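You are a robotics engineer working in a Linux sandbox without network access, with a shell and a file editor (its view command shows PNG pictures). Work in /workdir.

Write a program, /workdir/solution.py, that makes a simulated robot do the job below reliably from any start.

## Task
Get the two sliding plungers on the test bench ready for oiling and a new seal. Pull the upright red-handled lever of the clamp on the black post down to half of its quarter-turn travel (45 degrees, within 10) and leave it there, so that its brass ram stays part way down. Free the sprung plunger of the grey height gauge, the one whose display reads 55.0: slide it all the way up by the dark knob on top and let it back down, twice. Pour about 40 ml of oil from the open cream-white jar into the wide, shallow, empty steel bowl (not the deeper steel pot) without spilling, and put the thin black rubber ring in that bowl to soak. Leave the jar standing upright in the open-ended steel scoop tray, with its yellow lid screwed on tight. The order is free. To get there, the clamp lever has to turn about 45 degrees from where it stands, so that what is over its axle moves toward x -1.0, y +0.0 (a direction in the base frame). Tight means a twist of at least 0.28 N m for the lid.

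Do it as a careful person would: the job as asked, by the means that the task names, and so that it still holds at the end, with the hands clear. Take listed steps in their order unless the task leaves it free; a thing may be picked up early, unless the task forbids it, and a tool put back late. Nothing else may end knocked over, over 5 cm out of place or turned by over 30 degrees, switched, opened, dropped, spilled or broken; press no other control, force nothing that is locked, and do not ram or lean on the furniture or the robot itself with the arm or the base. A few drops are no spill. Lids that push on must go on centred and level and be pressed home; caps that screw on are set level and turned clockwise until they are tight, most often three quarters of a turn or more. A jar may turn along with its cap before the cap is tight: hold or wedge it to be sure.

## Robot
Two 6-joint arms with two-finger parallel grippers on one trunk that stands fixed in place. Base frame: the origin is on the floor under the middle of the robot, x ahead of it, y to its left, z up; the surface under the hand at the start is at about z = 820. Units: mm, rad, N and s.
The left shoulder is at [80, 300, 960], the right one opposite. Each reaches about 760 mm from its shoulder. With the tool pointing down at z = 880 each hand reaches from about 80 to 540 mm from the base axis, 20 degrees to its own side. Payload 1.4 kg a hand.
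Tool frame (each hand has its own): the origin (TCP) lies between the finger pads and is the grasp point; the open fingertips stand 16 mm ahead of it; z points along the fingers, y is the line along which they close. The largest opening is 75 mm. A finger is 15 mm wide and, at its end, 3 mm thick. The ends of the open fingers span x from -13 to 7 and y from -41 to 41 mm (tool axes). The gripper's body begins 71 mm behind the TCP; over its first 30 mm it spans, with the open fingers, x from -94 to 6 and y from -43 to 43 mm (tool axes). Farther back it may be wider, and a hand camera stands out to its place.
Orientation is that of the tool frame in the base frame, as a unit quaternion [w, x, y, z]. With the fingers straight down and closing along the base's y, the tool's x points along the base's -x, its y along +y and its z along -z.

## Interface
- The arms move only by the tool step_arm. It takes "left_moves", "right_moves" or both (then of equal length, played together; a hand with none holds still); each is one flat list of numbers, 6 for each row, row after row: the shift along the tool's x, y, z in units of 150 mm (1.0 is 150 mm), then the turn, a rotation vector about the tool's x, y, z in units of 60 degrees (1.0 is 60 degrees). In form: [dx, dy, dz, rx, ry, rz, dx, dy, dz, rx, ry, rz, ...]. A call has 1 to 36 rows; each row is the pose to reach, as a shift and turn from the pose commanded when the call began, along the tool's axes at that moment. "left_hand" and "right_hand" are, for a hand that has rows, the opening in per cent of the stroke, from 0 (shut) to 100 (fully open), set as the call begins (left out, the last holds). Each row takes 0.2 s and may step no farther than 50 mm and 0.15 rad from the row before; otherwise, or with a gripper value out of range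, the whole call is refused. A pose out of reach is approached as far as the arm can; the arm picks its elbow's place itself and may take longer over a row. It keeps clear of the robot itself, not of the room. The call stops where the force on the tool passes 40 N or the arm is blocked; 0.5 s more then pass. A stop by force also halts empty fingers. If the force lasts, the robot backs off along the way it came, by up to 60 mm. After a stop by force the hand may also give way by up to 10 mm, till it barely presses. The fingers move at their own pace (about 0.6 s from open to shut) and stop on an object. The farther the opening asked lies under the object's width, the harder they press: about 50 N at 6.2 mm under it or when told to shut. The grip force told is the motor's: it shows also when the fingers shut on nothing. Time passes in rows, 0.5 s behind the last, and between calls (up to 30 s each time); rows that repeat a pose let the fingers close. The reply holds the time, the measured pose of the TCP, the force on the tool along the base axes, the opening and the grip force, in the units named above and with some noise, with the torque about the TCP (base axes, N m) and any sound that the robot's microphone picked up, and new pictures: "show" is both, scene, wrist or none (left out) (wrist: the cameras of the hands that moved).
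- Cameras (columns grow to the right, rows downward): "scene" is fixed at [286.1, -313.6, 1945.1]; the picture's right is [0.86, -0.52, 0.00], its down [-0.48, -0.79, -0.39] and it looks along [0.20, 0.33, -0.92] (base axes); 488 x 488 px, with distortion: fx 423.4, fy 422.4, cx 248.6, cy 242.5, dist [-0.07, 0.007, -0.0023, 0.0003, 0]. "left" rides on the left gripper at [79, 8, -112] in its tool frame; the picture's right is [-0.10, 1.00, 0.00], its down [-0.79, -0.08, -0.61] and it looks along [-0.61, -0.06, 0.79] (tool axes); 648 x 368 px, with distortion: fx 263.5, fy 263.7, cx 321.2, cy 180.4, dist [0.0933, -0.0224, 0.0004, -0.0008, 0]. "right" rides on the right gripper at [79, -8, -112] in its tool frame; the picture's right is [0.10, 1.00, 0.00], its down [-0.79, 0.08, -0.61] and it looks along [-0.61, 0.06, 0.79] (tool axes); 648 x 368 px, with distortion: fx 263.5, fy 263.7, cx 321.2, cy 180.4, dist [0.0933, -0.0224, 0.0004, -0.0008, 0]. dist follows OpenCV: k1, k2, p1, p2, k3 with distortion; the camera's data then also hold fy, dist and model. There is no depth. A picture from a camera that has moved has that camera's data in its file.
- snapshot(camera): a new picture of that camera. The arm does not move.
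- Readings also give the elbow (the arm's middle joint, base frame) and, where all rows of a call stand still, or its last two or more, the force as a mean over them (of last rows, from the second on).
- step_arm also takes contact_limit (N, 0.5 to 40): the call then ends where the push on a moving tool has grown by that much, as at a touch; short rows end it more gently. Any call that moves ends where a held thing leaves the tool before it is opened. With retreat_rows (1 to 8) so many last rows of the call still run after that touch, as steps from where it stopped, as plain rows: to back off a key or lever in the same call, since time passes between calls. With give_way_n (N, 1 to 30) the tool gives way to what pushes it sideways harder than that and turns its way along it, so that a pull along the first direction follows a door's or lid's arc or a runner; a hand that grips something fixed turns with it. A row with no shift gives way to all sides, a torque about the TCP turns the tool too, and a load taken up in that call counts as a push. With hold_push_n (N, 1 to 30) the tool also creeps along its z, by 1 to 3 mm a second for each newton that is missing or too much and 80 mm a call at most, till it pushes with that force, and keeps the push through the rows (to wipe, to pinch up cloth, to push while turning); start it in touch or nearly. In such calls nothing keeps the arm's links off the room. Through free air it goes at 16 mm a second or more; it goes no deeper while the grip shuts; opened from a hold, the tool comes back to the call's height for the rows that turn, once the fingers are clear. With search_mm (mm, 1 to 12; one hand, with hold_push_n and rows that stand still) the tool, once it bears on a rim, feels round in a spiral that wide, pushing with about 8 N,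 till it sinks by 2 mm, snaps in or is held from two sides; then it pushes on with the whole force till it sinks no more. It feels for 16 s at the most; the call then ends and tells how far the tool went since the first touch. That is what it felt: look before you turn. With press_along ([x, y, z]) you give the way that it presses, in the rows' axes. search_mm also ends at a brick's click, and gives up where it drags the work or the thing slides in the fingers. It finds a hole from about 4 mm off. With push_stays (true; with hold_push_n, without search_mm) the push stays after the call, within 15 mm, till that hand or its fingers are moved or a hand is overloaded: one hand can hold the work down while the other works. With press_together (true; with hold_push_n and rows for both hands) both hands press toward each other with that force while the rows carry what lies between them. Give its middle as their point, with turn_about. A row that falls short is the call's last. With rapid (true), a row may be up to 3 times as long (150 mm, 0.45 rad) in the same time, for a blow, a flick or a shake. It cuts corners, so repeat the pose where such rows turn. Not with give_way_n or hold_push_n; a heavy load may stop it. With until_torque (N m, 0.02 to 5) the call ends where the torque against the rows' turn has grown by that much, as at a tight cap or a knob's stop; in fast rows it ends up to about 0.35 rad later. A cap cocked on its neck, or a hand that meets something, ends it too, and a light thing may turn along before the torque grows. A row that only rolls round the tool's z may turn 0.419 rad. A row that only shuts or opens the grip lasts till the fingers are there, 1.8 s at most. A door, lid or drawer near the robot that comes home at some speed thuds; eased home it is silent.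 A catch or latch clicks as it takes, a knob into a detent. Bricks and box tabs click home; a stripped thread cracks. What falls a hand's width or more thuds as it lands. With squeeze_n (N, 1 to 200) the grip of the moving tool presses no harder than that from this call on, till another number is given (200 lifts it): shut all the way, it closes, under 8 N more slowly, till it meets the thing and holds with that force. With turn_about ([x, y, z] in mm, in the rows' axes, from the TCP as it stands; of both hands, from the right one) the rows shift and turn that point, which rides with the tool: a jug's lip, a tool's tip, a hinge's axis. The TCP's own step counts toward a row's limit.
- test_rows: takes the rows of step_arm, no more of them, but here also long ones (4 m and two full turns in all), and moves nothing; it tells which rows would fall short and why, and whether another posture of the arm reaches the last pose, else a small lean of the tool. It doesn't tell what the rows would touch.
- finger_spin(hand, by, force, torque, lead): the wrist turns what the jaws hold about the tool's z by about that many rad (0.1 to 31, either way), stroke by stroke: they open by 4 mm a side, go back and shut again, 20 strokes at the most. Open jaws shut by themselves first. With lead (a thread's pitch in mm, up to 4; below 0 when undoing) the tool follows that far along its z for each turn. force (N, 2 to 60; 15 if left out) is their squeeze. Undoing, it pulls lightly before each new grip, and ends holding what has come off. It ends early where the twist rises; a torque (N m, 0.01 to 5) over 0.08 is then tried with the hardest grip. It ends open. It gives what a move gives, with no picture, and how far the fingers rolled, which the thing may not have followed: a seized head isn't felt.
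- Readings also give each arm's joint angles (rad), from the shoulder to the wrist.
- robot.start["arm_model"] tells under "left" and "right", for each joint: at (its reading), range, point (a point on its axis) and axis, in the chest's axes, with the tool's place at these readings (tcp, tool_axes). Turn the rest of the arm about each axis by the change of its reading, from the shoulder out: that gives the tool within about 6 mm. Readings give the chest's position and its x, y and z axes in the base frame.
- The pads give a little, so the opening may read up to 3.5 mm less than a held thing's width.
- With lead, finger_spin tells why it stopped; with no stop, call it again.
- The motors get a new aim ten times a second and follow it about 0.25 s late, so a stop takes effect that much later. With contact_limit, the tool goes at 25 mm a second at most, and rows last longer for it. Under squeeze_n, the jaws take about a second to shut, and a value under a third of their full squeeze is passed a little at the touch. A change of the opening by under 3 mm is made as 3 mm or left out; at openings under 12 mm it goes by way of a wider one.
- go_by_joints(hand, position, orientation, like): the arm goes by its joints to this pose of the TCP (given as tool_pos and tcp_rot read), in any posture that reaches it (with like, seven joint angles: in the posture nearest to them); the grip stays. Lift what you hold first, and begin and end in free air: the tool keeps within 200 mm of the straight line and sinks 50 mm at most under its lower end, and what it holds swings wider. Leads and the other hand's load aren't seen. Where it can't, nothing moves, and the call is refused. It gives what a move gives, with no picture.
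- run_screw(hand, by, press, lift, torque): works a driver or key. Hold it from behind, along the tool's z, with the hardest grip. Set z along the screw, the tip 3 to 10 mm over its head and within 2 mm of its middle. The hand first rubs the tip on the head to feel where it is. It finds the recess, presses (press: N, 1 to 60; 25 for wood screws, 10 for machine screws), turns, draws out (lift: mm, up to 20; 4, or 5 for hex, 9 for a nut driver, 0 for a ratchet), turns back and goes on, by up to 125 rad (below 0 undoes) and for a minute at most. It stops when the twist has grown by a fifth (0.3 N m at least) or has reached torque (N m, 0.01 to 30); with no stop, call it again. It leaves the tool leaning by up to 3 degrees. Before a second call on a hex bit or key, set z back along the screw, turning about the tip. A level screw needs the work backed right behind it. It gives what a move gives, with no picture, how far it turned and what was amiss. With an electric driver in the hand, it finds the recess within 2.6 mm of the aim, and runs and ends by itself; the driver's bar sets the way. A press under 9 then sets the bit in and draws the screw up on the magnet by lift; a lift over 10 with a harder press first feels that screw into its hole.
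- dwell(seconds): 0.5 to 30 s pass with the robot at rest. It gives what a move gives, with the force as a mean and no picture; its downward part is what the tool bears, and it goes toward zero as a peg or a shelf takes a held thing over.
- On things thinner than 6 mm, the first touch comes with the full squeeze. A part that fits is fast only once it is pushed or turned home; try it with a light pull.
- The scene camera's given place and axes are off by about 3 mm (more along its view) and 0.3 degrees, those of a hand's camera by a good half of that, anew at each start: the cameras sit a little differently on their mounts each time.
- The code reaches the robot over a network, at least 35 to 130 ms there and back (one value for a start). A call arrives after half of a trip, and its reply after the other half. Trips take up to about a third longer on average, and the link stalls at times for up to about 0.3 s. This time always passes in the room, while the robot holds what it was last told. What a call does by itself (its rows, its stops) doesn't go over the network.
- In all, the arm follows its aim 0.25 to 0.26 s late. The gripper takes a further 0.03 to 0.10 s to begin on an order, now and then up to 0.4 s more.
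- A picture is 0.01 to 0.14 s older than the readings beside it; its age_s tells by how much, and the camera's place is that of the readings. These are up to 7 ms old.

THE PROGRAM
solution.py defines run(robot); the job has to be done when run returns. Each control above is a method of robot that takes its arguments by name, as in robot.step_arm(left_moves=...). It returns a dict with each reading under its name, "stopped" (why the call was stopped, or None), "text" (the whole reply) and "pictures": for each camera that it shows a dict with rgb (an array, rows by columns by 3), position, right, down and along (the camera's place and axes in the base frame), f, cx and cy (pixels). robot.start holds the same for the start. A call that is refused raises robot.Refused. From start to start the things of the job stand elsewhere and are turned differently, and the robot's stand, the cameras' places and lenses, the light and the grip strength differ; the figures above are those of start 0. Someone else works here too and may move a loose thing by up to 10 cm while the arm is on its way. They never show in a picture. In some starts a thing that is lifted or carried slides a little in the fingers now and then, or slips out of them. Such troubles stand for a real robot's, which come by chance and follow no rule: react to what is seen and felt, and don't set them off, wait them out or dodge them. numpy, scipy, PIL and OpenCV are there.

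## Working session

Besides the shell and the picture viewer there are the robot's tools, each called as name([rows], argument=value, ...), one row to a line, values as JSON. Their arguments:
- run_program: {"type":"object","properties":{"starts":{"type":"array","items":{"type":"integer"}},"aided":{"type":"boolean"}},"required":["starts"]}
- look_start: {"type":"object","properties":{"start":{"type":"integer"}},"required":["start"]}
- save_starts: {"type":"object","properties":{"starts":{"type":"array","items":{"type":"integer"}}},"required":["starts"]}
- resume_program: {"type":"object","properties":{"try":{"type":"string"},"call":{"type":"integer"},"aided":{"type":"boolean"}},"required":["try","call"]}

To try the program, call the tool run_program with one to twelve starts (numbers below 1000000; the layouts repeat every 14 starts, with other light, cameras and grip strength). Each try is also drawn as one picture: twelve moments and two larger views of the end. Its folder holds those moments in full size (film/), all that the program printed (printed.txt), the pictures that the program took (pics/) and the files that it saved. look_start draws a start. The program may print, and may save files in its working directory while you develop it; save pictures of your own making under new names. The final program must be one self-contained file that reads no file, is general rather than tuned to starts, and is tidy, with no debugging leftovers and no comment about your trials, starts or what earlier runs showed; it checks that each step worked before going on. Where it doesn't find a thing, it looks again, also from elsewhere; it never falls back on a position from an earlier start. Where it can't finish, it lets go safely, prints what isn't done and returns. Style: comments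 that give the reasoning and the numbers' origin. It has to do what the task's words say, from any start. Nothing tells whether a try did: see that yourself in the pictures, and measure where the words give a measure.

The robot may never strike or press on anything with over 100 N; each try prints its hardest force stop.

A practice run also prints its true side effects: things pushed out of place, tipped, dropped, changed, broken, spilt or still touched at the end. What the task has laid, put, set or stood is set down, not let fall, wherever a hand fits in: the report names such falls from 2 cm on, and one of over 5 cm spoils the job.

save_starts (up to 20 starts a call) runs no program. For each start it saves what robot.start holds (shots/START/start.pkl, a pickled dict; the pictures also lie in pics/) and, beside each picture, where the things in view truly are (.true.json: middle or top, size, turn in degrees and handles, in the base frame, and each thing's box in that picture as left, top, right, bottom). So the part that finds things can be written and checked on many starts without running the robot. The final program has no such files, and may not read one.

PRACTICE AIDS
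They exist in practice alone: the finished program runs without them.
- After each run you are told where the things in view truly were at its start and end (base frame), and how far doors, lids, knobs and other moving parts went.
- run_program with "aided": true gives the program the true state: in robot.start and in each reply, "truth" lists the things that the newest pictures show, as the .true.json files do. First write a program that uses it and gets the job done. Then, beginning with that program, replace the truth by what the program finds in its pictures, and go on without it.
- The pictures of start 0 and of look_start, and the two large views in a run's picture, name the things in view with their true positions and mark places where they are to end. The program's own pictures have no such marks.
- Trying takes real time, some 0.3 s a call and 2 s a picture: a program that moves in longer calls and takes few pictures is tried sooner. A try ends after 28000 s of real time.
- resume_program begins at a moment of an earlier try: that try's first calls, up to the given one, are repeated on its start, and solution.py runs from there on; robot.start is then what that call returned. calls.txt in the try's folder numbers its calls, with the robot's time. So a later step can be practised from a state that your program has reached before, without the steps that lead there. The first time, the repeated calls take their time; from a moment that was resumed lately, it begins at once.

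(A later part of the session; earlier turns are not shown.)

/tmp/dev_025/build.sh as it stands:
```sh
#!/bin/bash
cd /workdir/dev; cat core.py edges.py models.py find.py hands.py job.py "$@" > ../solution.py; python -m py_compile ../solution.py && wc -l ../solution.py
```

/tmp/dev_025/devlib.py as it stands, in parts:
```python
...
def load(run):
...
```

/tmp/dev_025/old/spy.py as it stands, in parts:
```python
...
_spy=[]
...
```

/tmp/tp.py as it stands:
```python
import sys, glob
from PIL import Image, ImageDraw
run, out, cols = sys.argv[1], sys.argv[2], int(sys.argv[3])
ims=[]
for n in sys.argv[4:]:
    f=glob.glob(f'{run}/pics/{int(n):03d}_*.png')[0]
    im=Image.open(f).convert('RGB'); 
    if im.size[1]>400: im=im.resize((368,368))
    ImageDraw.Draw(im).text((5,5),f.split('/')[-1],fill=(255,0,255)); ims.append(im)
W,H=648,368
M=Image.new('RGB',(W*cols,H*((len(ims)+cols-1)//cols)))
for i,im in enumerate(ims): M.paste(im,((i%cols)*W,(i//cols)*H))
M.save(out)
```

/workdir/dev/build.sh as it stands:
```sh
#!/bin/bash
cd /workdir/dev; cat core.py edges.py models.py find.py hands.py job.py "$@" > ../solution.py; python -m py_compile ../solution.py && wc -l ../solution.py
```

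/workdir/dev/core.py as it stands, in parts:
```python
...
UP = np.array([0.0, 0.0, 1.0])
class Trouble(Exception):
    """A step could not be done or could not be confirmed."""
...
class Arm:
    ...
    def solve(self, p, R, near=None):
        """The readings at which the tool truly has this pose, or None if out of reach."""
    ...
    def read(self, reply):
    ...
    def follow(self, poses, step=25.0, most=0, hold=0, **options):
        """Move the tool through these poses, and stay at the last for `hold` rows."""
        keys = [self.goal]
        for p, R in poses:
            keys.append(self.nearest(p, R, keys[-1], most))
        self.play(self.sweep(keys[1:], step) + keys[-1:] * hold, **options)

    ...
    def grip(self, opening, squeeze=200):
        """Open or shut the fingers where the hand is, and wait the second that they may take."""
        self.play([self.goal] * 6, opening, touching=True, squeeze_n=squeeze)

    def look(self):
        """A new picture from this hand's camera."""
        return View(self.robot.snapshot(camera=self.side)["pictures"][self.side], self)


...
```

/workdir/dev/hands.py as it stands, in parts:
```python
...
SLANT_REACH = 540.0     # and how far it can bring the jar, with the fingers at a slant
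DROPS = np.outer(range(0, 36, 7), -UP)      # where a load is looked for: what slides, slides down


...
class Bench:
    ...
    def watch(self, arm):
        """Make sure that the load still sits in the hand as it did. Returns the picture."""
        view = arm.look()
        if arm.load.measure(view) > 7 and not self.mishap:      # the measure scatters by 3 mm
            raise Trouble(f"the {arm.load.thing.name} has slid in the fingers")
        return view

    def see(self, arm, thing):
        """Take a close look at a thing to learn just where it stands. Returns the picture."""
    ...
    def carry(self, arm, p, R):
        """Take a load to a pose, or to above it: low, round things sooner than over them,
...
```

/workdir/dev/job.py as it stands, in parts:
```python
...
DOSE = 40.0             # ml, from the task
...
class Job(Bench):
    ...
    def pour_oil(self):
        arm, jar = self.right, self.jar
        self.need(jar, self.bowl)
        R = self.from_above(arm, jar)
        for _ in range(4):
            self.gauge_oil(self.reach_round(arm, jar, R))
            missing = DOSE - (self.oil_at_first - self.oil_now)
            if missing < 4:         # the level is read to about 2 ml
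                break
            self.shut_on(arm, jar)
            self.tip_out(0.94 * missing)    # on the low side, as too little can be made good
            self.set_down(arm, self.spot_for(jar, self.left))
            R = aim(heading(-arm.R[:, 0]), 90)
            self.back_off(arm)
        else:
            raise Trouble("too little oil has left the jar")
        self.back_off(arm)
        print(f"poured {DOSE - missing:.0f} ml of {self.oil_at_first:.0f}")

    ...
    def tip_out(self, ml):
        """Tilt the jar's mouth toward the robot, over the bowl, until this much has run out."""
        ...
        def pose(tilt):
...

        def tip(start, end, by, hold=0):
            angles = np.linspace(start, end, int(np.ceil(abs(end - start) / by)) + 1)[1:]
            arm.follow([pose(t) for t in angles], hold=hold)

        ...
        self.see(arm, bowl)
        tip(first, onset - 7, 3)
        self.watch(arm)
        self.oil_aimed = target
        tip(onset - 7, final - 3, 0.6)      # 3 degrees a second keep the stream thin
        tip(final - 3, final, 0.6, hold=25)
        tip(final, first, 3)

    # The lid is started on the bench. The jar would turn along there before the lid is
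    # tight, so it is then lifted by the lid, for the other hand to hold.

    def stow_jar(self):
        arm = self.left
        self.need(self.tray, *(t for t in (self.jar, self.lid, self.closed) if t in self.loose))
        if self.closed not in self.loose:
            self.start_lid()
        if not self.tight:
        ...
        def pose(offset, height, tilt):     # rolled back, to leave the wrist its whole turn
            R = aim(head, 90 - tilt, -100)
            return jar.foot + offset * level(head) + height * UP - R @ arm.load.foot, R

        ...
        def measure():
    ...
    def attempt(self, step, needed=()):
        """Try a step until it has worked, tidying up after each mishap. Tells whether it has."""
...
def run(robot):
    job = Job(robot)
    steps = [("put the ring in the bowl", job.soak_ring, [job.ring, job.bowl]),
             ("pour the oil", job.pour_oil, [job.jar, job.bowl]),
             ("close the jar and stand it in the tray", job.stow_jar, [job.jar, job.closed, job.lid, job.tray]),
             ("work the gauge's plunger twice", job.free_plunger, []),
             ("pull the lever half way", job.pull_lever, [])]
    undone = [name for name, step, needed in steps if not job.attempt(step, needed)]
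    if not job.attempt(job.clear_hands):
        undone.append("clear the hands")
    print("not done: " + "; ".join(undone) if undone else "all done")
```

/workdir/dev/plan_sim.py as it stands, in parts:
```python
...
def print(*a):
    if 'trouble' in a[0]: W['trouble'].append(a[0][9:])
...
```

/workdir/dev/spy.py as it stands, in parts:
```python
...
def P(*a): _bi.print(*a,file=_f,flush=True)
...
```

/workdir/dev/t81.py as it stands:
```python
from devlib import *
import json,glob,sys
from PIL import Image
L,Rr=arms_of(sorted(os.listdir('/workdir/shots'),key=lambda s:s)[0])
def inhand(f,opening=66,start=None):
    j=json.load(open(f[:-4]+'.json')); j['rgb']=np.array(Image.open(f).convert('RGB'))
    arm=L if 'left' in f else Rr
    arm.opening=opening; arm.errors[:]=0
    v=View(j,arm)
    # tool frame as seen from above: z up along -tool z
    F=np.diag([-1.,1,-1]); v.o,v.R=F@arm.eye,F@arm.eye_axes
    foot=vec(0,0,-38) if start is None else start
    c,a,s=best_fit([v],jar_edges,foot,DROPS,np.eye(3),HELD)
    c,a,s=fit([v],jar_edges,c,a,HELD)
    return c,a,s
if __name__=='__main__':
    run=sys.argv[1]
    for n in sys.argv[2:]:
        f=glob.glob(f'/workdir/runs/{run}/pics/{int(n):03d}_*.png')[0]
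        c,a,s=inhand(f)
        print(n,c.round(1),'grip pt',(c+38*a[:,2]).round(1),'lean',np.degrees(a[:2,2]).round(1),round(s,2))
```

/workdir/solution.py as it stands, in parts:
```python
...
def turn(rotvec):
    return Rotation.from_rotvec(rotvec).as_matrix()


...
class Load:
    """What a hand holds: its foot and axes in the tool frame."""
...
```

```bash
cd /workdir/dev; python3 t81.py 035_start116 124 126 128 131 133 134 136 143 145 147 149 151 170 172 173 175 178 200 202 204 223 226 227 229 231 274 276 278 280 282 283 285 291 293 | cut -c1-90; cd ..; python3 /tmp/tp.py runs/035_start124 v/124a.png 3 250 252 253 318 319 328
```

```text
124 [ -1.5  -1.  -37.2] grip pt [-1.2 -1.1  0.8] lean [ 0.6 -0.1] 0.93
126 [ -2.   -1.  -35.4] grip pt [-1.9 -1.1  2.6] lean [ 0.1 -0.2] 0.99
128 [ -1.6  -0.8 -37.1] grip pt [-1.2 -0.9  0.9] lean [ 0.6 -0.3] 0.91
131 [ -1.1  -0.1 -39. ] grip pt [-0.3 -0.5 -1. ] lean [ 1.1 -0.6] 0.84
133 [ -1.1  -0.2 -39.2] grip pt [-0.3 -0.6 -1.2] lean [ 1.2 -0.6] 0.93
134 [ -1.2  -0.2 -39.1] grip pt [-0.3 -0.6 -1.2] lean [ 1.2 -0.6] 0.92
136 [ -1.8  -0.7 -36.9] grip pt [-1.4 -0.9  1.1] lean [ 0.6 -0.3] 0.88
143 [ -1.2  -0.3 -39.1] grip pt [-0.4 -0.6 -1.1] lean [ 1.2 -0.5] 0.91
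145 [ -1.1  -0.3 -39.2] grip pt [-0.3 -0.6 -1.2] lean [ 1.2 -0.5] 0.92
147 [ -1.7  -0.9 -36.8] grip pt [-1.4 -1.   1.2] lean [ 0.5 -0.2] 0.95
149 [ -1.8  -0.9 -36.1] grip pt [-1.7 -1.   1.9] lean [ 0.3 -0.2] 0.97
151 [ -1.5  -1.  -37.3] grip pt [-1.1 -1.1  0.7] lean [ 0.6 -0.1] 0.93
170 [ -1.2  -1.1 -37.3] grip pt [-0.8 -1.1  0.7] lean [0.5 0.1] 0.96
172 [ -9.6   1.8 -52.2] grip pt [ -5.2  -0.1 -14.5] lean [ 6.6 -2.9] 0.94
173 [ -9.6   1.9 -52.2] grip pt [ -5.2  -0.1 -14.5] lean [ 6.6 -2.9] 0.94
175 [ -9.6   1.8 -52.1] grip pt [ -5.1  -0.2 -14.4] lean [ 6.6 -3. ] 0.95
178 [ -9.5   1.6 -52.2] grip pt [ -5.1  -0.3 -14.5] lean [ 6.6 -2.9] 0.9
200 [ -7.4  -0.8 -39. ] grip pt [ 0.  -0.8 -1.7] lean [11.2 -0. ] 0.92
202 [ -8.4  -0.7 -38.6] grip pt [-1.3 -0.7 -1.3] lean [10.8  0. ] 0.91
204 [ -8.5  -0.8 -37.4] grip pt [-1.8 -0.8  0. ] lean [10.1 -0. ] 0.98
223 [ -0.6  -0.9 -35.7] grip pt [-0.4 -0.9  2.3] lean [0.2 0. ] 0.97
226 [ -6.    1.8 -55.3] grip pt [ -4.3  -0.2 -17.4] lean [ 2.5 -3.1] 0.94
227 [ -6.    1.8 -55.4] grip pt [ -4.3  -0.2 -17.5] lean [ 2.5 -3. ] 0.92
229 [ -6.    1.8 -55.3] grip pt [ -4.3  -0.2 -17.4] lean [ 2.5 -3. ] 0.94
231 [ -5.8   1.7 -55.7] grip pt [ -4.1  -0.3 -17.8] lean [ 2.5 -2.9] 0.93
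274 [ -2.   -1.  -36.6] grip pt [-1.6 -1.1  1.4] lean [ 0.6 -0.2] 0.8
276 [ -2.4  -0.9 -34.9] grip pt [-2.3 -1.1  3.1] lean [ 0.2 -0.3] 0.96
278 [ -2.2  -0.7 -36.2] grip pt [-1.8 -1.   1.8] lean [ 0.6 -0.5] 0.92
280 [ -1.9  -0.2 -38.6] grip pt [-0.9 -0.7 -0.6] lean [ 1.5 -0.8] 0.81
282 [ -1.6  -0.  -38.5] grip pt [-0.7 -0.6 -0.5] lean [ 1.3 -0.9] 0.92
283 [ -1.7  -0.1 -38.5] grip pt [-0.8 -0.7 -0.5] lean [ 1.3 -0.8] 0.95
285 [ -1.7   0.2 -38.5] grip pt [-0.8 -0.4 -0.6] lean [ 1.4 -0.9] 0.88
291 [ -1.6  -0.  -38.6] grip pt [-0.7 -0.6 -0.6] lean [ 1.3 -0.9] 0.91
293 [ -1.8  -0.3 -38.2] grip pt [-1.  -0.7 -0.2] lean [ 1.3 -0.7] 0.84
```

View /workdir/v/124a.png

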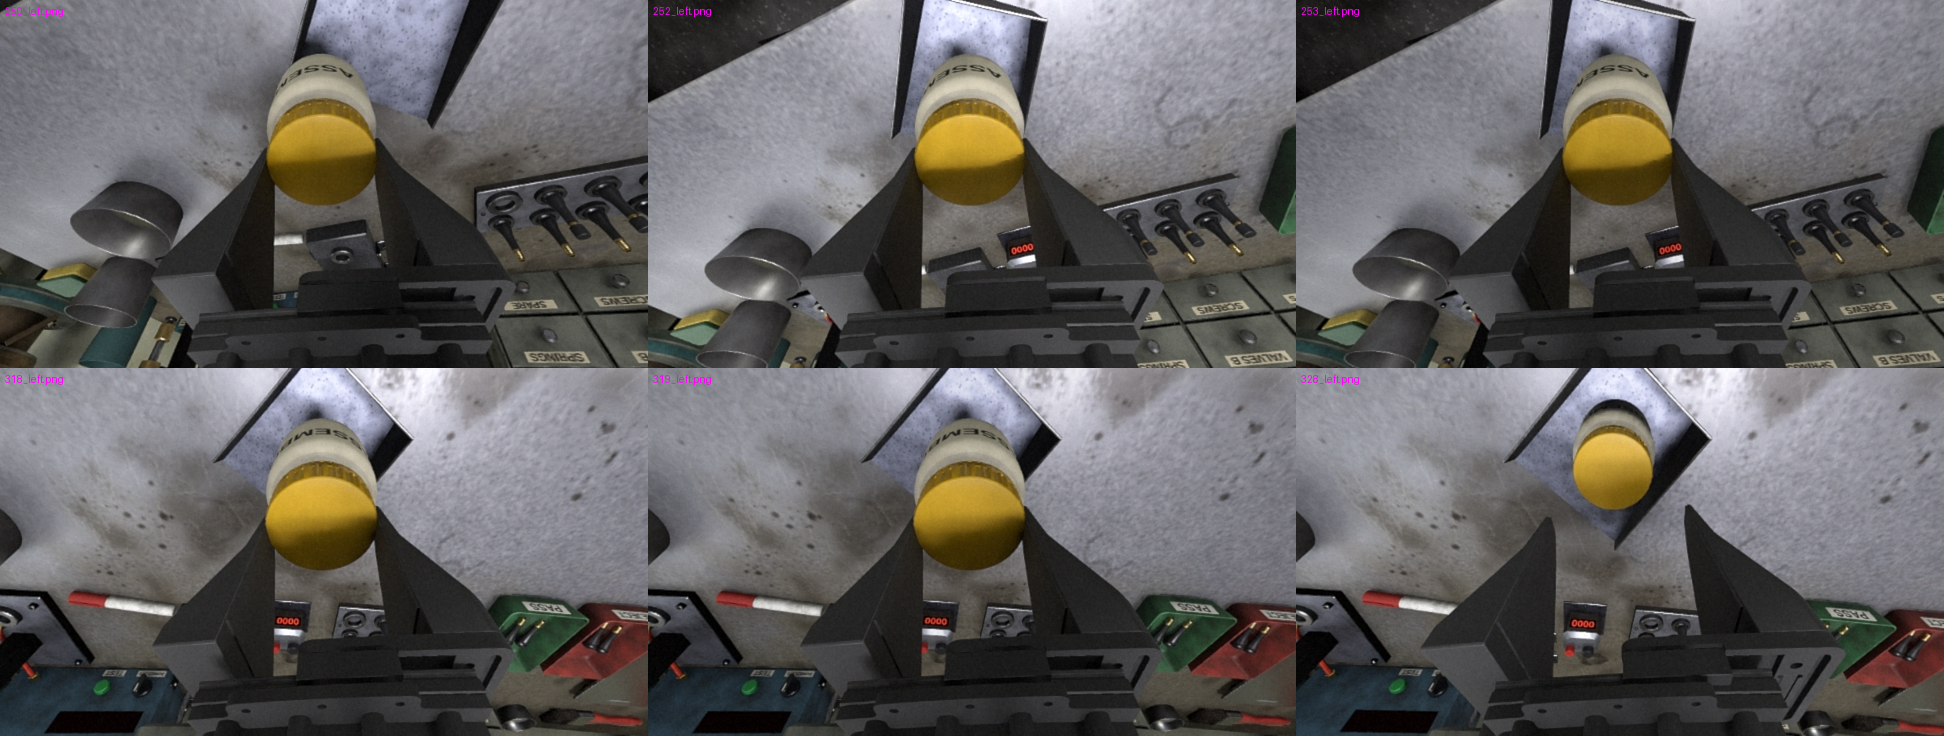

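```bash
cd /workdir/runs; for r in 02[6-9]_* 03[0-4]_*; do [ -f $r/out.txt ] && grep -q HOLD $r/out.txt && { echo -n "$r: "; grep -E "OIL|HOLD" $r/out.txt | sed -E 's/ +OIL [0-9.]+ ([0-9.]+).*/\1/; s/ +HOLD aimed ([0-9.]+) believed ([0-9.]+).*t=([0-9.]+).*/(\1 \2 true \3)/; s/ +HOLD aimed ([0-9.]+) believed ([0-9.]+).*/(\1 \2)/' | tr '\n' ' '; echo; }; done | cut -c1-170
```

```text
026_start43: 118.5 (74.8 74.6 true 74) 77.2 
026_start45: 109.1 (77.1 76.9 true 77) 69.4 
026_start51: 99.8 (79.5 79.8 true 80) 61.6 
026_start52: 94.3 (81.0 81.2 true 82) 54.6 
027_start56: 109.9 (76.9 77.4 true 78) 63.1 
027_start57: 106.8 (77.7 77.8 true 78) 63.9 
027_start58: 116.1 (75.4 75.2 true 75) 81.0 (76.0 75.9 true 76) 75.6 
027_start59: 99.8 (79.5 79.9 true 81) 57.7 
027_start60: 118.5 (74.8 75.6 true 76) 77.2 
027_start61: 92.7 (81.4 81.3 true 82) 57.7 (82.1 81.9 true 83) 53.0 
027_start62: 102.9 (78.7 79.0 true 80) 62.3 
027_start63: 90.4 (82.1 82.1 true 82) 51.4 
027_start64: 95.9 (80.6 80.2 true 81) 56.9 
027_start65: 97.4 (80.2 80.2 true 81) 57.7 
027_start66: 89.6 (82.3 82.1 true 83) 52.2 
027_start68: 123.1 (73.7 74.0 true 74) 85.7 
028_start69: 122.4 (73.3 73.7 true 75) 79.5 
028_start70: 118.5 (74.2 73.6 true 74) 81.0 
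028_start71: 106.0 (77.3 77.0 true 77) 69.4 
028_start72: 92.7 (80.8 80.8 true 81) 56.9 (81.6 81.4 true 82) 53.8 
028_start73: 112.2 (75.7 75.6 true 76) 74.0 
028_start74: 95.1 (80.1 80.5 true 81) 56.9 
028_start75: 111.4 (75.9 75.8 true 76) 76.4 (76.8 76.3 true 77) 71.7 
028_start76: 98.2 97.4 (79.3 79.7 true 81) 58.4 
028_start77: 98.2 (79.3 79.4 true 82) 55.3 
028_start78: 107.5 (76.9 76.7 true 76) 73.3 (77.9 77.5 true 78) 67.0 
028_start79: 102.9 (78.1 78.3 true 79) 65.5 
028_start80: 120.0 (73.8 73.8 true 73) 83.4 
033_start104: 124.7 124.7 (72.7 72.0 true 72) 88.8 85.7 
033_start96: 116.9 (74.6 74.4 true 75) 80.3 
034_start104: 123.9 (72.9 72.8 true 73) 88.1 (73.6 73.3 true 74) 83.4 
034_start107: 106.0 (77.3 77.4 true 78) 70.1 (78.1 78.2 true 78) 67.8 
034_start108: 96.6 (79.7 79.8 true 80) 60.0 
034_start110: 120.8 (73.7 73.8 true 73) 88.8 (74.8 74.5 true 75) 80.3 
034_start111: 111.4 (75.9 75.1 true 75) 77.2 (76.9 76.6 true 77) 69.4 
034_start112: 102.1 (78.3 78.5 true 79) 63.9 
034_start51: 99.8 (78.9 78.9 true 79) 64.7 (79.8 79.5 true 80) 61.6 
034_start59: 99.0 (79.1 79.1 true 79) 62.3 
```

```bash
cd /workdir/dev; python3 - <<'EOF'
s=open('job.py').read()
old=s[s.index("        def tip(start, end, by, hold=0):"):s.index("    # The lid is started on the bench.")]
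new='''        def tip(start, end, by, most=0):
            angles = np.linspace(start, end, int(np.ceil(abs(end - start) / by)) + 1)[1:]
            arm.follow([pose(t) for t in angles], most=most)

        def steady():       # the measure scatters by a degree
            up = load.axes[:, 2]
            return load.measure(arm.look()) < SLID and up @ load.axes[:, 2] > np.cos(np.radians(2))

        first = next((t for t in range(20, int(onset) - 10, 5) if arm.solve(*pose(t - 3)) is not None), None)
        if first is None:
            raise Trouble("the bowl is too far off to pour into")
        self.carry(arm, *pose(first))
        self.see(arm, bowl)
        tip(first, onset - 7, 3)
        self.watch(arm)
        # Each degree that the jar turns in the fingers means 4 ml. So it is watched while the
        # oil runs, and righted as soon as it stirs; the rest is then poured from a fresh grip.
        self.oil_aimed, reached = None, final - 4
        tip(onset - 7, reached, 0.6)        # 3 degrees a second keep the stream thin
        if steady():
            tip(reached, final, 0.6)
            reached = final
            for _ in range(6):      # some five seconds, for the stream to end
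                if not steady():
                    break
                self.robot.dwell(seconds=0.5)
            else:
                self.oil_aimed = target
        tip(reached, first, 3, most=8)

'''
s=s.replace(old,new)
old='''    if not job.attempt(job.clear_hands):
'''
new='''    if job.oil_at_first is not None and job.oil_at_first - job.oil_now > 1.25 * DOSE:
        undone.append("keep to the dose of oil")        # too much can't be taken back
    if not job.attempt(job.clear_hands):
'''
assert old in s; s=s.replace(old,new)
open('job.py','w').write(s)
s=open('hands.py').read()
old='''        if arm.load.measure(view) > 7 and not self.mishap:      # the measure scatters by 3 mm
'''
new='''        if arm.load.measure(view) > SLID and not self.mishap:
'''
assert old in s; s=s.replace(old,new)
old='''DROPS = np.outer(range(0, 36, 7), -UP)      # where a load is looked for: what slides, slides down
'''
new=old+'''SLID = 7.0              # a load has slid if it shows this far off; the measure scatters by 3 mm
'''
assert old in s; s=s.replace(old,new)
open('hands.py','w').write(s)
EOF
grep -n "hold=" job.py core.py hands.py | head -20; ./build.sh spy.py
```

```text
job.py:186:        arm.follow([(p + (R - T) @ centre, T) for T in turns], hold=2, touching=True, push=push)
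job.py:348:                arm.line(top, R, touching=True, push=newtons * UP, hold=3)
job.py:352:        arm.line(top, R, touching=True, hold=6)
job.py:372:            arm.line(knob - 4 * UP, R, step=5, touching=True, hold=1)
job.py:426:                arm.follow([pose(a) for a in steps], touching=True, hold=1)
core.py:279:    def follow(self, poses, step=25.0, most=0, hold=0, **options):
core.py:417:    keys, descriptors = cv2.SIFT_create(1500, contrastThreshold=0.02).detectAndCompute(grain, inside)
hands.py:305:        arm.line(p - 7 * UP, R, step=4, touching=True, hold=1)
1871 ../solution.py
```

```bash
cd /workdir/dev; cat > fake_turn.py <<'EOF'

# test only: make one in-hand measure of the first pour read 2.5 degrees off, to exercise the early stop
_me2=Load.measure; _cnt=[0]
def _fake(self,view):
    r=_me2(self,view)
    if _stack and _stack[-1]=='tip_out':
        _cnt[0]+=1
        x=next(t for t in _spy[0].start['truth'] if t['name']=='assembly oil jar')['centre'][0]
        when=0 if x>500 else 1 if x<470 else 3
        if _cnt[0]==when:
            self.axes=turn([0,-np.radians(3),0])@self.axes; P('  FAKE turn at look',when)
    return r
Load.measure=_fake
EOF
./build.sh spy.py fake_turn.py
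```

```text
1884 ../solution.py
```

run_program(starts=[119,116,118,120], aided=true)

```text
start 119: the program ran to its end; ended at 479 s after 353 calls; force stops 0; side effects: none; picture: runs/036_start119/film.png
truly, at the start (base frame, mm): clamp lever middle [688.0, -208.0, 1068.0], turned to 0.0 degrees (shut 0.0, open 90.0); gauge lifting knob middle [670.0, 110.0, 1030.0], slid to -0.0 (shut 0.0, open 40.0); rubber o-ring middle [304.0, -89.0, 822.0], turned 153.0 degrees; weigh bowl top [462.0, -121.0, 824.0], turned -54.0 degrees; assembly oil jar middle [519.0, 50.0, 864.0], turned -132.0 degrees; weighing bowl middle [462.0, -121.0, 848.0], turned -54.0 degrees; steel scoop tray top [395.0, 268.0, 822.0], turned 76.0 degrees; steel scoop tray middle [384.0, 246.0, 855.0], turned 76.0 degrees; lid middle [390.0, 80.0, 827.0], turned -180.0 degrees; dust cap middle [628.0, 386.0, 889.0], turned -180.0 degrees; water pot middle [650.0, -330.0, 865.0], turned 180.0 degrees; tally button middle [650.0, 242.0, 880.0], slid to -0.0 (shut 0.0, open 4.0); dust cap middle [628.0, 434.0, 889.0], turned -180.0 degrees; tally zero button middle [650.0, 215.0, 880.0], slid to -0.0 (shut 0.0, open 4.0); capped sample valve middle [628.0, 434.0, 862.0], turned -180.0 degrees; sponge middle [630.0, -445.0, 836.0]
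truly, at the end (base frame, mm): clamp lever middle [641.0, -208.0, 1047.0], turned to 46.8 degrees (shut 0.0, open 90.0); gauge lifting knob middle [670.0, 110.0, 1030.0], slid to -0.0 (shut 0.0, open 40.0); weigh bowl top [462.0, -121.0, 824.0], turned -54.0 degrees; assembly oil jar middle [393.0, 267.0, 866.0], turned 67.0 degrees; weighing bowl middle [462.0, -121.0, 848.0], turned -54.0 degrees; lid middle [393.0, 267.0, 906.0], turned 179.0 degrees; steel scoop tray middle [384.0, 246.0, 855.0], turned 76.0 degrees; dust cap middle [628.0, 434.0, 889.0], turned -180.0 degrees; dust cap middle [628.0, 386.0, 889.0], turned -180.0 degrees; dust cap middle [628.0, 482.0, 889.0], turned -180.0 degrees; capped sample valve middle [628.0, 434.0, 862.0], turned -180.0 degrees; capped sample valve middle [628.0, 386.0, 862.0], turned -180.0 degrees; capped sample valve middle [628.0, 482.0, 862.0], turned -180.0 degrees; sponge middle [630.0, -445.0, 836.0]; water pot middle [650.0, -330.0, 865.0], turned 180.0 degrees
truly, parts that move: clamp lever turns from 0 (shut) to 90 (open) degrees: 0 at the start, 0 to 46.8 on the way, 46.8 at the end; gauge lifting knob slides from 0 (shut) to 40 (open) mm: -0 at the start, -0 to 40 on the way, -0 at the end; tally button slides from 0 (shut) to 4 (open) mm: -0 at the start, -0 to -0 on the way, -0 at the end; tally zero button slides from 0 (shut) to 4 (open) mm: -0 at the start, -0 to -0 on the way, -0 at the end; clamp ram slides from 0 (shut) to 33 (open) mm: 0 at the start, 0 to 17.2 on the way, 17.2 at the end; sprung seal head slides from 0 (shut) to 5 (open) mm: -0 at the start, -0 to -0 on the way, -0 at the end; test button slides from 0 (shut) to 4 (open) mm: -0 at the start, -0 to -0 on the way, -0 at the end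; tester power switch turns from 0 (shut) to 60 (open) degrees: 0 at the start, 0 to 0 on the way, 0 at the end
poured 37 ml of 94
the lever stands at 48 degrees
all done

start 116: the program ran to its end; ended at 480 s after 354 calls; force stops 0; side effects: none; picture: runs/036_start116/film.png
truly, at the start (base frame, mm): clamp lever middle [688.0, -208.0, 1068.0], turned to 0.0 degrees (shut 0.0, open 90.0); gauge lifting knob middle [670.0, 110.0, 1030.0], slid to -0.0 (shut 0.0, open 40.0); rubber o-ring middle [381.0, -86.0, 822.0], turned -162.0 degrees; weigh bowl top [502.0, -93.0, 824.0], turned 143.0 degrees; assembly oil jar middle [502.0, 113.0, 864.0], turned 91.0 degrees; weighing bowl middle [502.0, -93.0, 848.0], turned 143.0 degrees; steel scoop tray top [381.0, 271.0, 822.0], turned -90.0 degrees; steel scoop tray middle [386.0, 295.0, 855.0], turned -90.0 degrees; lid middle [390.0, 80.0, 827.0], turned -180.0 degrees; dust cap middle [628.0, 386.0, 889.0], turned -180.0 degrees; capped sample valve middle [628.0, 386.0, 862.0], turned -180.0 degrees; water pot middle [650.0, -330.0, 865.0], turned 180.0 degrees; tally button middle [650.0, 242.0, 880.0], slid to -0.0 (shut 0.0, open 4.0); dust cap middle [628.0, 434.0, 889.0], turned -180.0 degrees; capped sample valve middle [628.0, 434.0, 862.0], turned -180.0 degrees; tally zero button middle [650.0, 215.0, 880.0], slid to -0.0 (shut 0.0, open 4.0)
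truly, at the end (base frame, mm): clamp lever middle [641.0, -208.0, 1048.0], turned to 46.2 degrees (shut 0.0, open 90.0); gauge lifting knob middle [670.0, 110.0, 1030.0], slid to -0.0 (shut 0.0, open 40.0); weigh bowl top [502.0, -93.0, 824.0], turned 143.0 degrees; assembly oil jar middle [385.0, 277.0, 866.0], turned -84.0 degrees; weighing bowl middle [502.0, -93.0, 848.0], turned 143.0 degrees; lid middle [385.0, 277.0, 906.0], turned 164.0 degrees; steel scoop tray middle [386.0, 295.0, 855.0], turned -90.0 degrees; dust cap middle [628.0, 434.0, 889.0], turned -180.0 degrees; dust cap middle [628.0, 386.0, 889.0], turned -180.0 degrees; dust cap middle [628.0, 482.0, 889.0], turned -180.0 degrees; capped sample valve middle [628.0, 434.0, 862.0], turned -180.0 degrees; capped sample valve middle [628.0, 386.0, 862.0], turned -180.0 degrees; sponge middle [630.0, -445.0, 836.0]; capped sample valve middle [628.0, 482.0, 862.0], turned -180.0 degrees; water pot middle [650.0, -330.0, 865.0], turned 180.0 degrees
truly, parts that move: clamp lever turns from 0 (shut) to 90 (open) degrees: 0 at the start, 0 to 46.2 on the way, 46.2 at the end; gauge lifting knob slides from 0 (shut) to 40 (open) mm: -0 at the start, -0 to 40 on the way, -0 at the end; tally button slides from 0 (shut) to 4 (open) mm: -0 at the start, -0 to -0 on the way, -0 at the end; tally zero button slides from 0 (shut) to 4 (open) mm: -0 at the start, -0 to -0 on the way, -0 at the end; clamp ram slides from 0 (shut) to 33 (open) mm: 0 at the start, 0 to 16.9 on the way, 16.9 at the end; sprung seal head slides from 0 (shut) to 5 (open) mm: -0 at the start, -0 to -0 on the way, -0 at the end; test button slides from 0 (shut) to 4 (open) mm: -0 at the start, -0 to -0 on the way, -0 at the end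; tester power switch turns from 0 (shut) to 60 (open) degrees: 0 at the start, 0 to 0 on the way, 0 at the end
poured 43 ml of 107
the lever stands at 47 degrees
all done

start 118: the program ran to its end; ended at 533 s after 374 calls; force stops 0; side effects: none; picture: runs/036_start118/film.png
truly, at the start (base frame, mm): clamp lever middle [688.0, -258.0, 1068.0], turned to 0.0 degrees (shut 0.0, open 90.0); gauge lifting knob middle [670.0, 60.0, 1030.0], slid to -0.0 (shut 0.0, open 40.0); rubber o-ring middle [380.0, -113.0, 822.0], turned -170.0 degrees; weigh bowl top [397.0, -247.0, 824.0], turned -153.0 degrees; assembly oil jar middle [463.0, -60.0, 864.0], turned 4.0 degrees; weighing bowl middle [397.0, -247.0, 848.0], turned -153.0 degrees; steel scoop tray top [436.0, 248.0, 822.0], turned 53.0 degrees; steel scoop tray middle [417.0, 232.0, 855.0], turned 53.0 degrees; dust cap middle [628.0, 336.0, 889.0], turned -180.0 degrees; capped sample valve middle [628.0, 336.0, 862.0], turned -180.0 degrees; dust cap middle [628.0, 432.0, 889.0], turned -180.0 degrees; water pot middle [650.0, -380.0, 865.0], turned 180.0 degrees; capped sample valve middle [628.0, 432.0, 862.0], turned -180.0 degrees; tally button middle [650.0, 192.0, 880.0], slid to -0.0 (shut 0.0, open 4.0); sample valve middle [672.0, 288.0, 862.0], turned -180.0 degrees; lid middle [390.0, 30.0, 827.0], turned -180.0 degrees
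truly, at the end (base frame, mm): clamp lever middle [642.0, -258.0, 1049.0], turned to 45.3 degrees (shut 0.0, open 90.0); gauge lifting knob middle [670.0, 60.0, 1030.0], slid to -0.0 (shut 0.0, open 40.0); rubber o-ring middle [392.0, -252.0, 826.0], turned 121.0 degrees; weigh bowl top [397.0, -247.0, 824.0], turned -153.0 degrees; assembly oil jar middle [434.0, 248.0, 866.0], turned -126.0 degrees; weighing bowl middle [397.0, -247.0, 848.0], turned -153.0 degrees; lid middle [434.0, 248.0, 906.0], turned -179.0 degrees; steel scoop tray middle [417.0, 232.0, 855.0], turned 53.0 degrees; dust cap middle [628.0, 432.0, 889.0], turned -180.0 degrees; dust cap middle [628.0, 384.0, 889.0], turned -180.0 degrees; dust cap middle [628.0, 336.0, 889.0], turned -180.0 degrees; capped sample valve middle [628.0, 432.0, 862.0], turned -180.0 degrees; capped sample valve middle [628.0, 384.0, 862.0], turned -180.0 degrees; capped sample valve middle [628.0, 336.0, 862.0], turned -180.0 degrees; sponge middle [630.0, -495.0, 836.0]; water pot middle [650.0, -380.0, 865.0], turned 180.0 degrees
truly, parts that move: clamp lever turns from 0 (shut) to 90 (open) degrees: 0 at the start, 0 to 45.3 on the way, 45.3 at the end; gauge lifting knob slides from 0 (shut) to 40 (open) mm: -0 at the start, -0 to 40 on the way, -0 at the end; tally button slides from 0 (shut) to 4 (open) mm: -0 at the start, -0 to -0 on the way, -0 at the end; clamp ram slides from 0 (shut) to 33 (open) mm: 0 at the start, 0 to 16.6 on the way, 16.6 at the end; tally zero button slides from 0 (shut) to 4 (open) mm: -0 at the start, -0 to -0 on the way, -0 at the end; sprung seal head slides from 0 (shut) to 5 (open) mm: -0 at the start, -0 to -0 on the way, -0 at the end; tester power switch turns from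 0 (shut) to 60 (open) degrees: 0 at the start, 0 to 0 on the way, 0 at the end; test button slides from 0 (shut) to 4 (open) mm: -0 at the start, -0 to -0 on the way, -0 at the end
poured 37 ml of 104
the lever stands at 47 degrees
all done

start 120: the program ran to its end; ended at 504 s after 355 calls; force stops 0; side effects: none; picture: runs/036_start120/film.png
truly, at the start (base frame, mm): clamp lever middle [688.0, -258.0, 1068.0], turned to 0.0 degrees (shut 0.0, open 90.0); gauge lifting knob middle [670.0, 60.0, 1030.0], slid to -0.0 (shut 0.0, open 40.0); rubber o-ring middle [399.0, -202.0, 822.0], turned -176.0 degrees; weigh bowl top [511.0, -170.0, 824.0], turned -107.0 degrees; assembly oil jar middle [482.0, -13.0, 864.0], turned 71.0 degrees; weighing bowl middle [511.0, -170.0, 848.0], turned -107.0 degrees; steel scoop tray top [495.0, 309.0, 822.0], turned 15.0 degrees; steel scoop tray middle [471.0, 308.0, 855.0], turned 15.0 degrees; dust cap middle [628.0, 336.0, 889.0], turned -180.0 degrees; capped sample valve middle [628.0, 336.0, 862.0], turned -180.0 degrees; dust cap middle [628.0, 384.0, 889.0], turned -180.0 degrees; capped sample valve middle [628.0, 384.0, 862.0], turned -180.0 degrees; water pot middle [650.0, -380.0, 865.0], turned 180.0 degrees; dust cap middle [628.0, 432.0, 889.0], turned -180.0 degrees; capped sample valve middle [628.0, 432.0, 862.0], turned -180.0 degrees; lid middle [390.0, 30.0, 827.0], turned -180.0 degrees
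truly, at the end (base frame, mm): clamp lever middle [641.0, -258.0, 1048.0], turned to 46.7 degrees (shut 0.0, open 90.0); gauge lifting knob middle [670.0, 60.0, 1030.0], slid to -0.0 (shut 0.0, open 40.0); weigh bowl top [511.0, -170.0, 824.0], turned -107.0 degrees; assembly oil jar middle [496.0, 312.0, 866.0], turned -77.0 degrees; weighing bowl middle [511.0, -170.0, 848.0], turned -107.0 degrees; lid middle [496.0, 312.0, 906.0], turned 161.0 degrees; steel scoop tray middle [471.0, 308.0, 855.0], turned 15.0 degrees; dust cap middle [628.0, 432.0, 889.0], turned -180.0 degrees; dust cap middle [628.0, 384.0, 889.0], turned -180.0 degrees; dust cap middle [628.0, 336.0, 889.0], turned -180.0 degrees; capped sample valve middle [628.0, 432.0, 862.0], turned -180.0 degrees; capped sample valve middle [628.0, 384.0, 862.0], turned -180.0 degrees; capped sample valve middle [628.0, 336.0, 862.0], turned -180.0 degrees; sponge middle [630.0, -495.0, 836.0]; water pot middle [650.0, -380.0, 865.0], turned 180.0 degrees; pass tray middle [625.0, 550.0, 840.0], turned -180.0 degrees
truly, parts that move: clamp lever turns from 0 (shut) to 90 (open) degrees: 0 at the start, 0 to 46.7 on the way, 46.7 at the end; gauge lifting knob slides from 0 (shut) to 40 (open) mm: -0 at the start, -0 to 40 on the way, -0 at the end; tally button slides from 0 (shut) to 4 (open) mm: -0 at the start, -0 to -0 on the way, -0 at the end; tally zero button slides from 0 (shut) to 4 (open) mm: -0 at the start, -0 to -0 on the way, -0 at the end; clamp ram slides from 0 (shut) to 33 (open) mm: 0 at the start, 0 to 17.1 on the way, 17.1 at the end; sprung seal head slides from 0 (shut) to 5 (open) mm: -0 at the start, -0 to -0 on the way, -0 at the end; test button slides from 0 (shut) to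 4 (open) mm: -0 at the start, -0 to -0 on the way, -0 at the end; tester power switch turns from 0 (shut) to 60 (open) degrees: 0 at the start, 0 to 0 on the way, 0 at the end
poured 38 ml of 92
the lever stands at 48 degrees
all done
```

```bash
cd /workdir/runs; for r in 036_*; do echo "== $r"; awk '/OIL/{print substr($0,1,24)} /\] tip_out/{f=1} /\] set_down/{if(f)print substr($0,1,24); f=0} f&&(/held/||/FAKE/||/\] tip_out/){print}' $r/out.txt | sed -E 's/held (v[0-9]+) jar \[[^]]*\] (tilt=[0-9.]+) (slid=[0-9.inf]+) \[[^]]*\].*t=([0-9.]+).*/\2 \3 true=\4;/' | tr -s ' ' | tr '\n' ' ' | cut -c1-1100; echo; done
```

```text
== 036_start116
 OIL 37.125 106.8 [(37. [102 t155.5] tip_out 37.6  tilt=1.2 slid=1.2 true=2;  tilt=10.6 slid=2.2 true=10;  tilt=18.0 slid=0.3 true=18;  tilt=20.8 slid=3.6 true=22;  tilt=23.9 slid=0.3 true=25;  tilt=23.8 slid=0.3 true=25;  tilt=60.5 slid=2.7 true=61;  tilt=73.4 slid=0.6 true=73;  tilt=76.9 slid=0.5 true=77;  tilt=76.8 slid=0.2 true=77;  tilt=76.7 slid=0.1 true=77;  tilt=76.8 slid=0.1 true=77;  tilt=76.9 slid=0.1 true=77;  tilt=76.8 slid=0.1 true=77; [131 t187.0] set_down ri  OIL 25.625 70.9 [(25.8 [156 t212.7] tip_out 3.9  tilt=1.5 slid=2.2 true=2;  tilt=11.5 slid=0.9 true=12;  tilt=19.0 slid=0.4 true=19;  tilt=23.1 slid=2.0 true=24;  tilt=24.4 slid=0.3 true=26;  tilt=24.4 slid=0.1 true=26;  tilt=69.1 slid=0.5 true=70;  tilt=73.5 slid=0.4 true=74;  tilt=77.9 slid=0.5 true=79;  tilt=78.4 slid=1.9 true=79;  tilt=78.6 slid=0.5 true=79;  tilt=78.5 slid=0.2 true=79;  tilt=78.5 slid=0.2 true=79;  tilt=78.5 slid=0.1 true=79; [185 t242.3] set_down ri  OIL 23.375 63.9 [(23.3 

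== 036_start118
 OIL 36.125 103.6 [(35. [102 t160.6] tip_out 37.6  tilt=0.7 slid=1.5 true=1;  tilt=5.9 slid=0.7 true=6;  tilt=9.7 slid=2.3 true=9;  tilt=14.0 slid=2.9 true=15;  tilt=18.8 slid=3.4 true=20;  tilt=18.8 slid=0.1 true=20;  tilt=61.5 slid=3.9 true=62;  tilt=73.4 slid=0.8 true=74;  FAKE turn at look 1 [118 t184.1] set_down ri  OIL 31.875 90.4 [(31.8 [143 t211.2] tip_out 25.1  tilt=1.3 slid=2.0 true=1;  tilt=5.7 slid=1.3 true=6;  tilt=9.7 slid=1.8 true=9;  tilt=14.6 slid=1.9 true=15;  tilt=19.2 slid=2.5 true=20;  tilt=19.2 slid=0.1 true=20;  tilt=64.0 slid=2.5 true=65;  tilt=73.6 slid=0.8 true=74;  tilt=78.5 slid=0.8 true=79;  tilt=78.4 slid=0.1 true=79;  tilt=78.4 slid=0.1 true=79;  tilt=78.5 slid=0.1 true=79;  tilt=78.4 slid=0.2 true=79;  tilt=78.4 slid=0.0 true=78; [172 t244.3] set_down ri  OIL 24.375 67.0 [(24.1 

== 036_start119
 OIL 32.875 93.5 [(32.6 [102 t155.0] tip_out 37.6  tilt=1.1 slid=1.6 true=1;  tilt=9.2 slid=0.7 true=10;  tilt=16.7 slid=1.1 true=17;  tilt=19.4 slid=3.4 true=20;  tilt=20.4 slid=0.5 true=22;  tilt=20.4 slid=1.0 true=22;  tilt=63.2 slid=2.9 true=64;  tilt=78.0 slid=2.1 true=77;  tilt=80.5 slid=0.6 true=80;  tilt=80.7 slid=0.5 true=80;  tilt=80.7 slid=0.2 true=80;  tilt=80.6 slid=0.5 true=80;  tilt=80.3 slid=0.9 true=80;  tilt=80.3 slid=0.1 true=80; [131 t187.1] set_down ri  OIL 22.625 61.6 [(21.8 [156 t213.2] tip_out 7.6  tilt=1.4 slid=2.4 true=2;  tilt=9.3 slid=0.4 true=9;  tilt=16.3 slid=0.9 true=16;  tilt=17.8 slid=0.2 true=18;  tilt=19.6 slid=1.5 true=20;  tilt=19.7 slid=0.1 true=20;  tilt=71.1 slid=0.5 true=72;  tilt=77.6 slid=0.3 true=78;  tilt=82.3 slid=1.7 true=82;  tilt=82.4 slid=0.6 true=82;  tilt=82.3 slid=0.3 true=82;  tilt=82.4 slid=0.1 true=82;  tilt=82.4 slid=0.5 true=82;  tilt=82.4 slid=0.3 true=82; [185 t244.0] set_down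 ri  OIL 20.875 56.1 [(20.8 

== 036_start120
 OIL 32.375 92.0 [(32.1 [102 t159.9] tip_out 37.6  tilt=0.9 slid=0.1 true=1;  tilt=4.9 slid=1.1 true=5;  tilt=10.8 slid=0.4 true=11;  tilt=17.6 slid=0.5 true=18;  tilt=17.7 slid=0.6 true=18;  tilt=19.1 slid=0.6 true=19;  tilt=19.2 slid=0.2 true=19;  tilt=63.1 slid=0.3 true=63;  tilt=77.6 slid=1.0 true=78;  tilt=80.4 slid=0.4 true=81;  tilt=80.3 slid=0.2 true=81;  FAKE turn at look 3 [124 t189.5] set_down ri  OIL 22.625 61.6 [(22.6 [151 t218.4] tip_out 9.0  tilt=0.8 slid=2.7 true=1;  tilt=4.7 slid=0.3 true=5;  tilt=10.5 slid=0.7 true=11;  tilt=17.4 slid=0.7 true=18;  tilt=18.0 slid=0.7 true=18;  tilt=19.7 slid=1.5 true=20;  tilt=19.7 slid=0.1 true=20;  tilt=70.6 slid=1.0 true=71;  tilt=77.1 slid=0.9 true=78;  tilt=82.2 slid=2.0 true=82;  tilt=82.2 slid=0.1 true=82;  tilt=82.1 slid=0.1 true=82;  tilt=81.6 slid=1.7 true=82;  tilt=81.6 slid=0.1 true=82;  tilt=81.5 slid=0.2 true=82; [182 t252.7] set_down ri  OIL 20.125 53.8 [(20.3 
```

```bash
cd /workdir/dev; python3 - <<'EOF'
s=open('job.py').read()
old="self.tip_out(0.94 * missing)    # on the low side, as too little can be made good"
new="self.tip_out(0.98 * missing)    # on the low side, as too little can be made good"
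assert old in s; open('job.py','w').write(s.replace(old,new))
EOF
./build.sh; cp ../solution.py bak/final_c.py; mkdir -p bak/c; cp core.py edges.py models.py find.py hands.py job.py bak/c/
cd ..; grep -n -i "truth\|open(\|pickle\|imwrite\|spy\|json\|fake" solution.py; awk 'length>115' solution.py | wc -l; sed -n '/def tip_out/,/# The lid is started/p' solution.py; python3 -c "print([s%14 for s in list(range(126,137))+[138]])"
```

```text
1783 ../solution.py
0
    def tip_out(self, ml):
        """Tilt the jar's mouth toward the robot, over the bowl, until this much has run out."""
        arm, bowl, load = self.right, self.bowl, self.right.load
        tilts = np.arange(95.0, 20, -0.5)
        kept = [oil_kept(t) for t in tilts]
        target = self.oil_now - ml
        if self.oil_aimed is not None:      # if the last pour fell short, this one may too
            target -= min(self.oil_now - self.oil_aimed, 8) / 2
        onset, final = np.interp([self.oil_now, target], kept, tilts)
        head = arm.facing(bowl.foot)

        def pose(tilt):
            up = load.axes[:, 2]
            R = aim(head, 90 - tilt) @ align(up, -UP)
            lip = load.foot + JAR_H * up + (MOUTH_R + 1) * unit(np.cross(up, [0, 1, 0]))
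            # The jar's foot stays 12 mm over the rim; later the camera, which hangs some
            # 55 mm under the lip, has to clear it.
            t = np.radians(tilt)
            height = max(BOWL_H + 12 + JAR_H * np.cos(t) + (JAR_R - MOUTH_R - 1) * np.sin(t), 120)
            return bowl.foot - 8 * level(head) + height * UP - R @ lip, R

        def tip(start, end, by, most=0):
            angles = np.linspace(start, end, int(np.ceil(abs(end - start) / by)) + 1)[1:]
            arm.follow([pose(t) for t in angles], most=most)

        def steady():       # the measure scatters by a degree
            up = load.axes[:, 2]
            return load.measure(arm.look()) < SLID and up @ load.axes[:, 2] > np.cos(np.radians(2))

        first = next((t for t in range(20, int(onset) - 10, 5) if arm.solve(*pose(t - 3)) is not None), None)
        if first is None:
            raise Trouble("the bowl is too far off to pour into")
        self.carry(arm, *pose(first))
        self.see(arm, bowl)
        tip(first, onset - 7, 3)
        self.watch(arm)
        # Each degree that the jar turns in the fingers means 4 ml. So it is watched while the
        # oil runs, and righted as soon as it stirs; the rest is then poured from a fresh grip.
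        self.oil_aimed, reached = None, final - 4
        tip(onset - 7, reached, 0.6)        # 3 degrees a second keep the stream thin
        if steady():
            tip(reached, final, 0.6)
            reached = final
            for _ in range(6):      # some five seconds, for the stream to end
                if not steady():
                    break
                self.robot.dwell(seconds=0.5)
            else:
                self.oil_aimed = target
        tip(reached, first, 3, most=8)

    # The lid is started on the bench. The jar would turn along there before the lid is
[0, 1, 2, 3, 4, 5, 6, 7, 8, 9, 10, 12]
```

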